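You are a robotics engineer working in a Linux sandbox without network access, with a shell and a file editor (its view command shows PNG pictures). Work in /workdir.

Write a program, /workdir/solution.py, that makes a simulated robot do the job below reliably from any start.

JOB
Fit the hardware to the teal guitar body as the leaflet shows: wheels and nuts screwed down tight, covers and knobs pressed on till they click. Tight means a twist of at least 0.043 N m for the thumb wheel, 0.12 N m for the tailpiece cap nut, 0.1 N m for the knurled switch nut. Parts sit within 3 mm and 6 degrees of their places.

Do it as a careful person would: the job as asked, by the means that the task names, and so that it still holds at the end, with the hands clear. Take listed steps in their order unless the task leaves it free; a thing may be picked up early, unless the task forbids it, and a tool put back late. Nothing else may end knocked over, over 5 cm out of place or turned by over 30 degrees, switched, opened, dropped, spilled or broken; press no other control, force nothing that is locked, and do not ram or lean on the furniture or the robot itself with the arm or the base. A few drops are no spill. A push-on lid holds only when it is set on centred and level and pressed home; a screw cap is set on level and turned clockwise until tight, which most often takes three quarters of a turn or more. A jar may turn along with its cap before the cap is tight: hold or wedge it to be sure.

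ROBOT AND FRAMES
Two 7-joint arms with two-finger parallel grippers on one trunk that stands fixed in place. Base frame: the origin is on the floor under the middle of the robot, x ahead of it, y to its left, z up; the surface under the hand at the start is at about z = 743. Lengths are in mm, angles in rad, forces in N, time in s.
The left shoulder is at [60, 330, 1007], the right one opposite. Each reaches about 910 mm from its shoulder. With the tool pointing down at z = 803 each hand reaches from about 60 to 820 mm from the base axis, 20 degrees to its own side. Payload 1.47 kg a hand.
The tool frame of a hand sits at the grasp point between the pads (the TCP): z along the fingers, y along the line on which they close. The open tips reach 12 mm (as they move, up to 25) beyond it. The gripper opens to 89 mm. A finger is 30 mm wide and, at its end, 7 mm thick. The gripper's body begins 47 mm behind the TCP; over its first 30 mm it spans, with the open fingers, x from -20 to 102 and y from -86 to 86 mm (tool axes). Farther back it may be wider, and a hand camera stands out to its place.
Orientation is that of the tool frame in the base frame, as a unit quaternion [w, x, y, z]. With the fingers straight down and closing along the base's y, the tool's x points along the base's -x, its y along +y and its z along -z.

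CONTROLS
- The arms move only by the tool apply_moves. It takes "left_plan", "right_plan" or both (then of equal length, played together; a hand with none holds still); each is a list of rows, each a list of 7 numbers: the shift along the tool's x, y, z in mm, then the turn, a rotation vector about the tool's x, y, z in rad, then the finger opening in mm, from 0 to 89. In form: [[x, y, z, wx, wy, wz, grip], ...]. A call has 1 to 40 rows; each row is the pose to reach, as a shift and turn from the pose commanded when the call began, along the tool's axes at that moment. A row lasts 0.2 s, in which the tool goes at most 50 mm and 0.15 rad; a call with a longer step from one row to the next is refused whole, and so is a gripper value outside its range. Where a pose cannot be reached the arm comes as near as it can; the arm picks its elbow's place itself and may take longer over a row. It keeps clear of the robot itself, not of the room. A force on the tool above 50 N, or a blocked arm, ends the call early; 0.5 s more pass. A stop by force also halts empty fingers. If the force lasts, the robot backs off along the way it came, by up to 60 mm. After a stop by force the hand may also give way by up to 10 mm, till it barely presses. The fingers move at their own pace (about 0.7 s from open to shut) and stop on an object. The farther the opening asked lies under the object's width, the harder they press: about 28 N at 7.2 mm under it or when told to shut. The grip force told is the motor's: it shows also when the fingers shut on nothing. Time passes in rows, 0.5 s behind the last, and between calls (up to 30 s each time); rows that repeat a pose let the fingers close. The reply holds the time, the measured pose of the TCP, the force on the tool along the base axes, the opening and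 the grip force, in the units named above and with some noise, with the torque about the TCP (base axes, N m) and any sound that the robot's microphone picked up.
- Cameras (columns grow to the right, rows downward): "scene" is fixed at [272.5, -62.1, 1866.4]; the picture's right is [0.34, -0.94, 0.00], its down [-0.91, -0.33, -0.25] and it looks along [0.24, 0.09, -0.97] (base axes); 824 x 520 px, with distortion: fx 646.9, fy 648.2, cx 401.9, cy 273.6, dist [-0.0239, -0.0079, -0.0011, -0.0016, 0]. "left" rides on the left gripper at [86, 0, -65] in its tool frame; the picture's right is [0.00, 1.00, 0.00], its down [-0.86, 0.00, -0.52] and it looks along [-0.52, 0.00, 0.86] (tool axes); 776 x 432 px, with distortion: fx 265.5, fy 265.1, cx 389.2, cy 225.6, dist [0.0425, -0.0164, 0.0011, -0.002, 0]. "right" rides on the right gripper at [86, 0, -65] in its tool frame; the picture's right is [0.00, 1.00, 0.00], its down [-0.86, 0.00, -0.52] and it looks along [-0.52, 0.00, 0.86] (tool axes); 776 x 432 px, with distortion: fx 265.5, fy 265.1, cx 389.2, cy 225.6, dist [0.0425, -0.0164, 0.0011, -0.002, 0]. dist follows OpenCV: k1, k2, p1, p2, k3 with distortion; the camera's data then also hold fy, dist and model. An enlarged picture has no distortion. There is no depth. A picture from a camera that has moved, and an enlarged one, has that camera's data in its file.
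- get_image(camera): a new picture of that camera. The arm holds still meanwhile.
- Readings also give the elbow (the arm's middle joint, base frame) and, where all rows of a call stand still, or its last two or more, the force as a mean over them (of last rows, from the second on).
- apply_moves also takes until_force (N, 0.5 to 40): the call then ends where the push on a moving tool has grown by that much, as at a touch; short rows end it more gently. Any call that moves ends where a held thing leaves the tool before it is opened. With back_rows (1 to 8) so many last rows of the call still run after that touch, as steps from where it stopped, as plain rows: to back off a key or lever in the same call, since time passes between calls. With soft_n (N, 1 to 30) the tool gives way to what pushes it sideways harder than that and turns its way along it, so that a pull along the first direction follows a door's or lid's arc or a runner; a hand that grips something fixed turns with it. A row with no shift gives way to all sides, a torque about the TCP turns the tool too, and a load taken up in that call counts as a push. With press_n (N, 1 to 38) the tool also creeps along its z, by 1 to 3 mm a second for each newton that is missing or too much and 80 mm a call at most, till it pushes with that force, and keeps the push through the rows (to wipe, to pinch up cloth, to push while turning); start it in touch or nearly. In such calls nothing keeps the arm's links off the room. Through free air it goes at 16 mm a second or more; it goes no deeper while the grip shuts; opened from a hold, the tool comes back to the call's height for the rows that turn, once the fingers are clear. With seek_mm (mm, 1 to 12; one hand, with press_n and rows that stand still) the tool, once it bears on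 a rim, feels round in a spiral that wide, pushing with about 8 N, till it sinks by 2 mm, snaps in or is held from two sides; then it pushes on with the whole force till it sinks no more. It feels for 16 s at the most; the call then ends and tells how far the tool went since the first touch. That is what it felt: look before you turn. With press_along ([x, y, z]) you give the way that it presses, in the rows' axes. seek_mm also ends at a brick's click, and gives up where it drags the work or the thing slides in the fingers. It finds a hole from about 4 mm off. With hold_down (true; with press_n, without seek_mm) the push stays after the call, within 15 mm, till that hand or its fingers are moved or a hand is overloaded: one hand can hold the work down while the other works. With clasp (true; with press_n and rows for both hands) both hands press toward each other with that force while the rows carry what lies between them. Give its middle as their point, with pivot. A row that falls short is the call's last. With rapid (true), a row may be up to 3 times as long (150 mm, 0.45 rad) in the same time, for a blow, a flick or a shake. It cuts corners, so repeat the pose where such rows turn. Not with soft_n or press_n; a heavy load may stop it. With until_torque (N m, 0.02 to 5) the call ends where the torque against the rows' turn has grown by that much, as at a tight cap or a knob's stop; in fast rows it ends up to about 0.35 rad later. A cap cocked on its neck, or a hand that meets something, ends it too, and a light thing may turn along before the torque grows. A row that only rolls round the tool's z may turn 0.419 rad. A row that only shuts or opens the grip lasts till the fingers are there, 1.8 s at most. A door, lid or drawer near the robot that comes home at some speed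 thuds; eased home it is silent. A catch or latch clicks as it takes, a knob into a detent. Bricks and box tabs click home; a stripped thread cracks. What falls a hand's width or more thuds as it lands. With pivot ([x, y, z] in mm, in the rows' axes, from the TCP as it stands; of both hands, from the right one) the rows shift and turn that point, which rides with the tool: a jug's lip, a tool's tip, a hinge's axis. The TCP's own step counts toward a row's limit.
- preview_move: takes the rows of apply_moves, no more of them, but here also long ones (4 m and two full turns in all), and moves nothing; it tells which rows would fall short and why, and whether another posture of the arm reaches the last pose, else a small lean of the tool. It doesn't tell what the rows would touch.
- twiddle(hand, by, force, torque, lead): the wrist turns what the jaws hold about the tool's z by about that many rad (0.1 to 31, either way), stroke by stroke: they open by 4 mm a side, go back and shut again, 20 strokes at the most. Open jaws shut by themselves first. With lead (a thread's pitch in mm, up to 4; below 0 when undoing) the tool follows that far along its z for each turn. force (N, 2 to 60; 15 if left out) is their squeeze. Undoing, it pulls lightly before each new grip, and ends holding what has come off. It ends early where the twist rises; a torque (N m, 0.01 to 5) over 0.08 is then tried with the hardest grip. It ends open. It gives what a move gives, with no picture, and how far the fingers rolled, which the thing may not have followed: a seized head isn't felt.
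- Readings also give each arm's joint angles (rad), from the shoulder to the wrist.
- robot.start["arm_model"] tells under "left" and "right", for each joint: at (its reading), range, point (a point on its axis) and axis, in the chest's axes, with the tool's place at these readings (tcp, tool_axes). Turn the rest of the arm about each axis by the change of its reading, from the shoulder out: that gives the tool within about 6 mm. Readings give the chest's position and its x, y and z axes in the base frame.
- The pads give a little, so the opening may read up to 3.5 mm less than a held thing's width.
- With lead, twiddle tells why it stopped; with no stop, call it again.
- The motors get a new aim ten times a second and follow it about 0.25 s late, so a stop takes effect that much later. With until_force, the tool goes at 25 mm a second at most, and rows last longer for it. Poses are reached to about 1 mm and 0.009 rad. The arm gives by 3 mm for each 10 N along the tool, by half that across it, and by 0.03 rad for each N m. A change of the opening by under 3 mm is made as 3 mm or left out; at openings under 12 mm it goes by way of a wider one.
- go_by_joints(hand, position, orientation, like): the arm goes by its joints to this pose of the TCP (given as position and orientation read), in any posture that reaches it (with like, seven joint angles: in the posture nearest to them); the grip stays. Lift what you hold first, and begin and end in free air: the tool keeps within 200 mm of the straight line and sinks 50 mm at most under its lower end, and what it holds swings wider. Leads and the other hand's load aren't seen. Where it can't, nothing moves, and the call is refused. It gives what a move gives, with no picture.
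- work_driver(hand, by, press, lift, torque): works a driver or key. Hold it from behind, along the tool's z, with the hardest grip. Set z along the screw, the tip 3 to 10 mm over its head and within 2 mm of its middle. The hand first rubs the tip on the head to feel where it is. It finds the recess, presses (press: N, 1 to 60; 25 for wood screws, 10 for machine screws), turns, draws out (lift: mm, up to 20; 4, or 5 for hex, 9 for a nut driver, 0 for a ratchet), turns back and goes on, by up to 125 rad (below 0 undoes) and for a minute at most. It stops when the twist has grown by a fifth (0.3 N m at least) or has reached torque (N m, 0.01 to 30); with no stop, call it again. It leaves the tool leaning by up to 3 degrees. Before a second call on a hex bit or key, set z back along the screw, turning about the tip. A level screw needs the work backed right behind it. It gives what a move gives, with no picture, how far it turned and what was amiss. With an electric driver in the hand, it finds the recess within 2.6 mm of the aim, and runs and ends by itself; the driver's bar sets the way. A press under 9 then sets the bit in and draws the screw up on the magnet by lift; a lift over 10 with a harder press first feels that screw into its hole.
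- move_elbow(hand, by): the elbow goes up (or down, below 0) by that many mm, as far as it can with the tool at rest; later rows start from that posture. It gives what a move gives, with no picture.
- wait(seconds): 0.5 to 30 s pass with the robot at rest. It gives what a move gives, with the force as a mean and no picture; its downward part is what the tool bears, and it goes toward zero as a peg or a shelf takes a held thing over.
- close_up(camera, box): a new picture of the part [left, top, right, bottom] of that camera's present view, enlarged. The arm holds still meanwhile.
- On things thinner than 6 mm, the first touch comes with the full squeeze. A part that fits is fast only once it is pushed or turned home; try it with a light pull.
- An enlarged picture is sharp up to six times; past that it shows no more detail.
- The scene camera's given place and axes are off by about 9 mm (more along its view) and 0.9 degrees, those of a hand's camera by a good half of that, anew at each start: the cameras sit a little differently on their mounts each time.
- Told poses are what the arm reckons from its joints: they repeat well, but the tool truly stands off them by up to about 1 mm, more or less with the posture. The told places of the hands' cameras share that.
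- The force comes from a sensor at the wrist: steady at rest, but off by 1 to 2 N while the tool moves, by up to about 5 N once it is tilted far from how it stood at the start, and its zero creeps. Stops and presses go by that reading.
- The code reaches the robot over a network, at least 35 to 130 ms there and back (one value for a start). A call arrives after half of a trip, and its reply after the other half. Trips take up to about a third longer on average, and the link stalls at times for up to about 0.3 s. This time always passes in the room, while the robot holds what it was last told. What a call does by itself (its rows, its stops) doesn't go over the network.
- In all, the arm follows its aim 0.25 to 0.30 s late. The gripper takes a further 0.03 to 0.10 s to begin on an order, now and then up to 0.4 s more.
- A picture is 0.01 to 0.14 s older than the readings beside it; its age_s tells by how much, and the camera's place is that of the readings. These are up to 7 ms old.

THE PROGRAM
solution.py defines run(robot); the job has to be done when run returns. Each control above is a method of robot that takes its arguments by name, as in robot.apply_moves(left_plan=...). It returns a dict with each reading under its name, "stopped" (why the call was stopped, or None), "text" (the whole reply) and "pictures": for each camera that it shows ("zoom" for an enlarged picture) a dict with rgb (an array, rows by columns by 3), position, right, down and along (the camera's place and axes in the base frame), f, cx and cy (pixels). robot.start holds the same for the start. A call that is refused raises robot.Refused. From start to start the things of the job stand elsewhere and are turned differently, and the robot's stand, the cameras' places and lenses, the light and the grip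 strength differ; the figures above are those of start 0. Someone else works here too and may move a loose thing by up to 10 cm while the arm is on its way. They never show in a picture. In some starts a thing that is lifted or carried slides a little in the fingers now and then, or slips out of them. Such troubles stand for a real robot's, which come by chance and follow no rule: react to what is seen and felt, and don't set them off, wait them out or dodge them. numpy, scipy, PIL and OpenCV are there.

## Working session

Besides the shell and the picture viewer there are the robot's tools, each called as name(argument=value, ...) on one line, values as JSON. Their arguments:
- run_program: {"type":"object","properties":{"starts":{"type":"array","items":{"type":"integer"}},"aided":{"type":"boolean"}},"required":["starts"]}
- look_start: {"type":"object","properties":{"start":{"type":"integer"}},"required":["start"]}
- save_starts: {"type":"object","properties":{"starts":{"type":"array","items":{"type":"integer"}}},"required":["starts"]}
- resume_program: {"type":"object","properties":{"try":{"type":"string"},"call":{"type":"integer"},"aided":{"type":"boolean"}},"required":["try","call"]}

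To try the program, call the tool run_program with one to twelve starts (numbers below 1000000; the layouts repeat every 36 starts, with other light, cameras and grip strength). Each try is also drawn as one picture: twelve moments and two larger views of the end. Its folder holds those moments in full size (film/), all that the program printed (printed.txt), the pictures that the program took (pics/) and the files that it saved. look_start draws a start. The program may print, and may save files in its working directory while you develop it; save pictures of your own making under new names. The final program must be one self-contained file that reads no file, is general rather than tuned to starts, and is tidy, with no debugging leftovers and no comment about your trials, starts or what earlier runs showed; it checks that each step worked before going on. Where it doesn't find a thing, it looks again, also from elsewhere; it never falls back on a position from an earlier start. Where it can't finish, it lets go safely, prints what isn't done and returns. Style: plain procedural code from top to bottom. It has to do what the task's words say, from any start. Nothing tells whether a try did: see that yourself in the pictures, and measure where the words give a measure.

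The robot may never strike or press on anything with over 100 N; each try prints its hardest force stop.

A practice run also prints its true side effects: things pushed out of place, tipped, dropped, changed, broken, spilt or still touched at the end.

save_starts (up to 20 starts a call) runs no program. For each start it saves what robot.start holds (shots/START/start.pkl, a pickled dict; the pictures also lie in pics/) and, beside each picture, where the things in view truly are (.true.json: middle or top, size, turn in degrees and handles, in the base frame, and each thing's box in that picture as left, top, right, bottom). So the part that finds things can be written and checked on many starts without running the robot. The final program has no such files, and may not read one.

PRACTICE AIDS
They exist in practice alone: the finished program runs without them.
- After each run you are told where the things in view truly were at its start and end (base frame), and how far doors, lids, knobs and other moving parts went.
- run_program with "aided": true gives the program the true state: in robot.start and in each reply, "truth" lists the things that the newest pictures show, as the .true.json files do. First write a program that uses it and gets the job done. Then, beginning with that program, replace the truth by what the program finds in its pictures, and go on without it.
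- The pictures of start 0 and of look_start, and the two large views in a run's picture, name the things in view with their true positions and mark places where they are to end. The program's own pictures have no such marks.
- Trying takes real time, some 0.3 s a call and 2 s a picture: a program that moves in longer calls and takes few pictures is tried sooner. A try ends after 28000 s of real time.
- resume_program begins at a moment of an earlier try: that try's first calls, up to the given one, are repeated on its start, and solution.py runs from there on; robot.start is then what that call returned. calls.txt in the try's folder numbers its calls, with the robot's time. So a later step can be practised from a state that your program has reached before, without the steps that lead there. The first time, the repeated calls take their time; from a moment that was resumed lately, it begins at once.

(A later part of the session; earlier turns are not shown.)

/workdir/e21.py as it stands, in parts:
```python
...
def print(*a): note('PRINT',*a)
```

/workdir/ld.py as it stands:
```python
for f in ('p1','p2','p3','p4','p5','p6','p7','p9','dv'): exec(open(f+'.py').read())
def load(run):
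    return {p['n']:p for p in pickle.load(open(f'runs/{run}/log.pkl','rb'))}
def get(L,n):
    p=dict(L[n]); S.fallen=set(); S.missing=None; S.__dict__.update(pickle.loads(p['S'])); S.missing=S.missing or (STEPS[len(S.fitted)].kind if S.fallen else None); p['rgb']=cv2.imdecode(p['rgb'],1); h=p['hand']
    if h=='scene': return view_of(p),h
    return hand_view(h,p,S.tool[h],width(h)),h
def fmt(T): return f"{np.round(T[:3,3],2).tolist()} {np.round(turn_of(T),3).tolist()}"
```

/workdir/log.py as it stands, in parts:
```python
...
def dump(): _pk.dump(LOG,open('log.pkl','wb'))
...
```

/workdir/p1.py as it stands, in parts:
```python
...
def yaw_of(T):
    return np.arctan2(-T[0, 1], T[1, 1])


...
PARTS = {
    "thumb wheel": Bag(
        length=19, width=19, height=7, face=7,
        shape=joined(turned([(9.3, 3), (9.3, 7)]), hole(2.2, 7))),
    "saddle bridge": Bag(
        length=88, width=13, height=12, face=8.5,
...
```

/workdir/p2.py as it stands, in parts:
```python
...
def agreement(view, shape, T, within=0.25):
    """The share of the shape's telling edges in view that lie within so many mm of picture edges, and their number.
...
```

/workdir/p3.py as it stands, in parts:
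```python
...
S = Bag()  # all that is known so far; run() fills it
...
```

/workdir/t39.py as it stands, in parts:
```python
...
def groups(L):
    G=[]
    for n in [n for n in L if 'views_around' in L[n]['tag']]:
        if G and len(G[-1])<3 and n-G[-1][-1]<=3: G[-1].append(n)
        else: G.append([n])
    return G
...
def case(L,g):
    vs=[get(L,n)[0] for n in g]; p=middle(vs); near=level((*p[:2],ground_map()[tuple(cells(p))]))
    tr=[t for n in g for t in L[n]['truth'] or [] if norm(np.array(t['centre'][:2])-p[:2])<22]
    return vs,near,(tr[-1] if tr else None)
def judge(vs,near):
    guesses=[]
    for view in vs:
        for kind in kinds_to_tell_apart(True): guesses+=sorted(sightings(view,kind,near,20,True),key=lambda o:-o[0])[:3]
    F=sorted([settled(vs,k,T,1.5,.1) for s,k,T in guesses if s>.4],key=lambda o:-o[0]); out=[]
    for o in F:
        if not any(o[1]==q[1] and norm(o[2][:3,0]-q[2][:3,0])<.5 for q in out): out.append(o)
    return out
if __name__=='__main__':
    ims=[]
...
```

View /workdir/tmp/a.png

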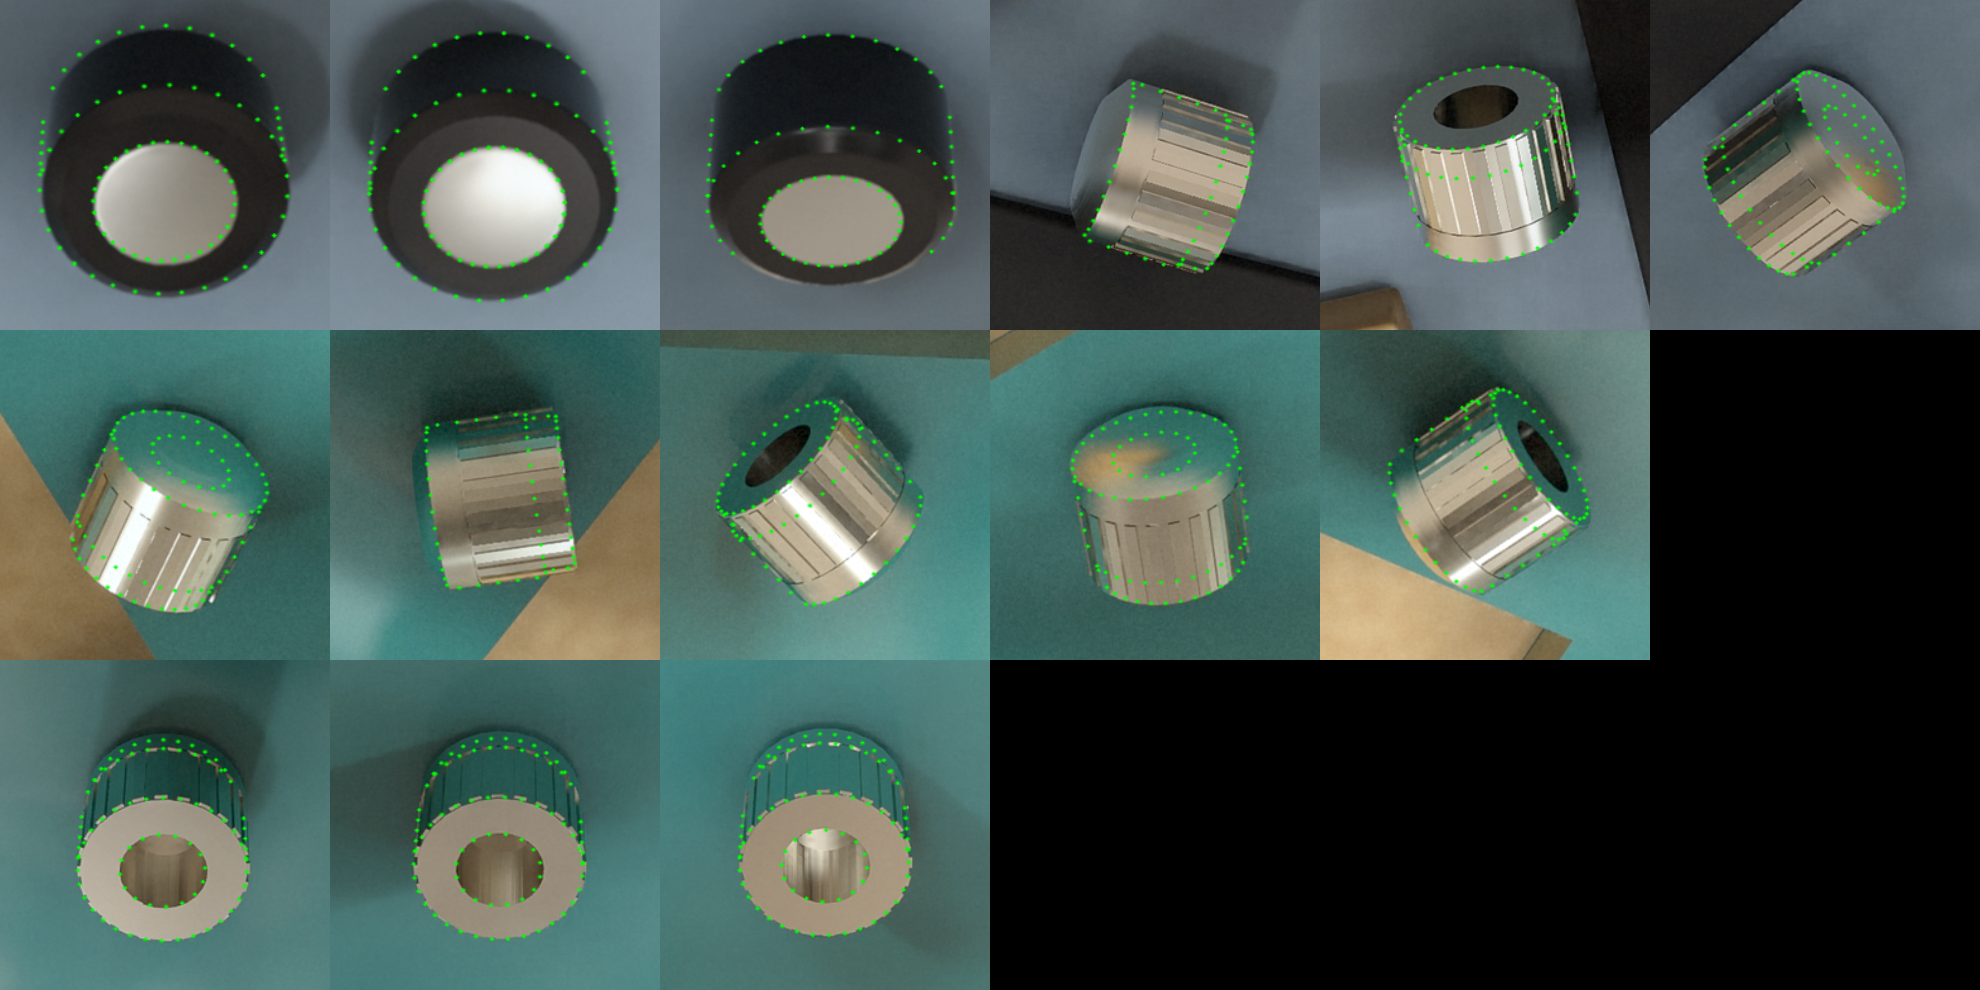

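```bash
cd /workdir && cat > t41.py <<'EOF'
# collect examine cases with truth; cache views and hypotheses
exec(open('t39.py').read().split("if __name__")[0])
from multiprocessing import Pool
def holes_of(shape): return Bag(edges=shape.edges[(shape.edges[:,6:9]==shape.edges[:,9:12]).all(1)],solids=shape.solids)
def hs(vs,k,T):
    a=[agreement(v,holes_of(PARTS[k].shape),T,.4) for v in vs]; a=[s for s,c in a if c]
    return np.mean(a) if a else .5
def one(run):
    L=load(run); out=[]
    for i,g in enumerate(groups(L)):
        vs,near,t=case(L,g)
        if t is None or t['tilt']<20 or not S.missing or S.missing not in t['name']: continue
        F=judge(vs,near); F=[(o[0],hs(vs,o[1],o[2]),o[1],o[2]) for o in F[:4]]
        for v in vs: v.rgb=v.rgb.copy()
        out.append((run,i,g,t,F))
    return out
if __name__=='__main__':
    R=sum(Pool(2).map(one,sys.argv[1:]),[]); pickle.dump(R,open('tmp/cases.pkl','wb'))
    for run,i,g,t,F in R: print(run[4:],i,len(g),t['name'][-10:],t['tilt'],[(k.replace('on its ','')[-9:],round(float(s),2),round(float(h),2),round(float(yaw_of(T)),1)) for s,h,k,T in F[:3]])
EOF
OMP_NUM_THREADS=1 timeout 570 python t41.py 033_start{1,2,4,5,7,10,12,14} | cut -c1-200
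```

```text
start1 0 1 gold knob 85 [('knob side', 0.82, 0.5, -2.0), ('knob side', 0.8, 0.5, 1.2), ('knob side', 0.46, 0.5, -0.4)]
start1 1 3 gold knob 85 [('knob side', 0.91, 1.0, -2.0), ('knob side', 0.75, 0.21, 1.2)]
start1 3 3 ce cap nut 139 [('umb wheel', 0.48, 0.33, -0.0), ('cap nut', 0.4, 0.5, 0.0), (' nut head', 0.4, 0.44, 0.0)]
start1 4 3 ce cap nut 139 [('umb wheel', 0.46, 0.28, -0.0), ('cap nut', 0.46, 0.5, -0.0), (' nut side', 0.38, 0.06, -2.7)]
start1 7 3 ce cap nut 139 [('cap nut', 0.45, 0.5, -0.0), ('umb wheel', 0.44, 0.33, -0.0), ('witch nut', 0.38, 0.51, 0.1)]
start1 9 3 ce cap nut 139 [('umb wheel', 0.43, 0.27, -0.0), ('witch nut', 0.39, 0.4, 0.0), (' nut side', 0.35, 0.0, -2.8)]
start1 12 3 ce cap nut 139 [('cap nut', 0.49, 0.5, -0.0), ('umb wheel', 0.46, 0.3, -0.0), (' nut side', 0.4, 0.0, -2.8)]
start2 1 3 black knob 85 [('knob side', 0.79, 0.22, -0.7), ('knob side', 0.74, 1.0, 2.5), ('cap nut', 0.26, 0.5, 0.0)]
start2 2 3 black knob 180 [('knob head', 1.0, 1.0, -0.0), ('gold knob', 0.49, 0.03, -0.0)]
start2 3 3 black knob 85 [('knob side', 0.81, 0.98, -2.6), ('knob side', 0.72, 0.4, 0.5), ('cap nut', 0.23, 0.5, 0.0)]
start4 0 3 black knob 90 [('knob side', 0.75, 0.94, 1.8), ('knob side', 0.65, 0.43, -1.4), ('cap nut', 0.2, 0.5, 0.0)]
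start5 1 3 ce cap nut 90 [(' nut side', 0.72, 0.19, -0.1), (' nut side', 0.71, 1.0, 3.1), (' nut head', 0.42, 0.41, 0.0)]
start5 2 3 ce cap nut 180 [(' nut head', 0.82, 0.97, 0.0), ('cap nut', 0.81, 0.5, -0.0), ('umb wheel', 0.39, 0.51, 0.0)]
start7 0 2 black knob 90 [('knob side', 0.86, 1.0, -3.0), ('knob side', 0.67, 0.41, 0.1)]
start7 2 3 black knob 180 [('knob head', 0.91, 1.0, -0.0), ('knob side', 0.18, 0.0, 1.5)]
start7 3 3 black knob 90 [('knob side', 0.9, 1.0, 2.6), ('knob side', 0.73, 0.45, -0.5), ('cap nut', 0.28, 0.5, 0.0)]
start7 5 3 ce cap nut 157 [(' nut head', 0.69, 0.94, 0.0), ('cap nut', 0.43, 0.5, 0.0), ('umb wheel', 0.41, 0.4, -0.0)]
start7 6 3 ce cap nut 157 [(' nut head', 0.71, 1.0, 0.0), ('cap nut', 0.5, 0.5, 0.0), ('umb wheel', 0.41, 0.49, 0.0)]
start7 7 3 ce cap nut 157 [(' nut head', 0.65, 0.98, 0.0), (' nut side', 0.4, 0.55, -3.0), ('umb wheel', 0.37, 0.33, 0.0)]
start7 8 3 ce cap nut 157 [('cap nut', 0.81, 0.5, 0.0), (' nut head', 0.69, 0.94, 0.0), (' nut side', 0.38, 0.26, -2.9)]
start7 9 3 ce cap nut 157 [('cap nut', 0.43, 0.5, 0.0), ('umb wheel', 0.42, 0.37, -0.0), (' nut side', 0.4, 0.22, -2.9)]
start7 10 3 ce cap nut 157 [(' nut head', 0.78, 1.0, 0.0), ('cap nut', 0.47, 0.5, 0.0), ('umb wheel', 0.39, 0.36, -0.0)]
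start7 11 3 ce cap nut 90 [(' nut side', 0.62, 0.01, -0.5), (' nut side', 0.6, 0.46, 2.7), ('cap nut', 0.45, 0.5, -0.0)]
start7 12 2 ce cap nut 180 [(' nut head', 0.92, 0.99, 0.0), ('cap nut', 0.87, 0.5, 0.0), ('umb wheel', 0.49, 0.75, -0.0)]
start7 13 3 ce cap nut 90 [(' nut side', 0.64, 0.95, 2.6), (' nut side', 0.6, 0.13, -0.6), (' nut head', 0.46, 0.49, -0.0)]
start10 0 3 gold knob 85 [('knob side', 0.83, 0.98, 3.1), ('knob side', 0.62, 0.36, -0.0)]
start10 2 2 ce cap nut 88 [(' nut side', 0.73, 0.38, -0.4), (' nut side', 0.63, 0.44, 2.7), (' nut head', 0.49, 0.46, -0.0)]
start10 3 3 ce cap nut 180 [(' nut head', 0.81, 0.98, -0.0), ('cap nut', 0.79, 0.5, -0.0), ('umb wheel', 0.42, 0.47, -0.0)]
start10 4 3 ce cap nut 88 [(' nut side', 0.68, 0.35, 2.0), (' nut side', 0.64, 0.56, -1.2), ('cap nut', 0.44, 0.5, 0.0)]
start10 5 3 ce cap nut 180 [('cap nut', 0.83, 0.5, -0.0), (' nut head', 0.81, 0.97, 0.0), ('umb wheel', 0.46, 0.62, -0.0)]
start12 1 3 ce cap nut 88 [(' nut side', 0.71, 1.0, -2.4), (' nut side', 0.42, 0.5, 2.3), (' nut head', 0.39, 0.48, -0.0)]
start14 0 3 ce cap nut 88 [(' nut side', 0.67, 1.0, 2.8), (' nut side', 0.54, 0.25, -0.3), ('umb wheel', 0.42, 0.49, 0.0)]
start14 2 3 ce cap nut 88 [(' nut side', 0.7, 0.36, -0.9), (' nut side', 0.64, 1.0, 2.3), ('umb wheel', 0.46, 0.53, -0.0)]
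start14 3 3 ce cap nut 180 [('cap nut', 0.81, 0.5, 0.0), (' nut head', 0.71, 0.97, -0.0), (' nut side', 0.38, 0.5, -2.7)]
```

```bash
cd /workdir && ls && wc -l p?.py
```

```text
__pycache__
cal0.py
cal1.py
cal2.py
cal3.py
chk.py
dev.py
dims.py
ds.py
dv.py
e1.py
e10.py
e11.py
e12.py
e13.py
e14.py
e15.py
e16.py
e17.py
e2.py
e20.py
e21.py
e3.py
e4.py
e5.py
e6.py
e7.py
e8.py
e9.py
ed1.py
ed2.py
ed3.py
eo.py
geo.py
inj.py
lay.py
ld.py
log.py
mk
old
old2
outl.py
outl2.py
p1.py
p2.py
p3.py
p4.py
p5.py
p6.py
p7.py
p9.py
pics
rs
runs
sh.py
shots
solution.py
st.py
start0
t1.py
t10.py
t11.py
t12.py
t13.py
t14.py
t15.py
t16.py
t17.py
t18.py
t19.py
t2.py
t20.py
t21.py
t22.py
t23.py
t24.py
t25.py
t26.py
t27.py
t28.py
t29.py
t3.py
t30.py
t31.py
t32.py
t33.py
t34.py
t35.py
t36.py
t37.py
t38.py
t39.py
t4.py
t40.py
t41.py
t5.py
t6.py
t7.py
t8.py
t9.py
tmp
tools.py
tr
  309 p1.py
  241 p2.py
  448 p3.py
  158 p4.py
  301 p5.py
  356 p6.py
   86 p7.py
  135 p9.py
 2034 total
```

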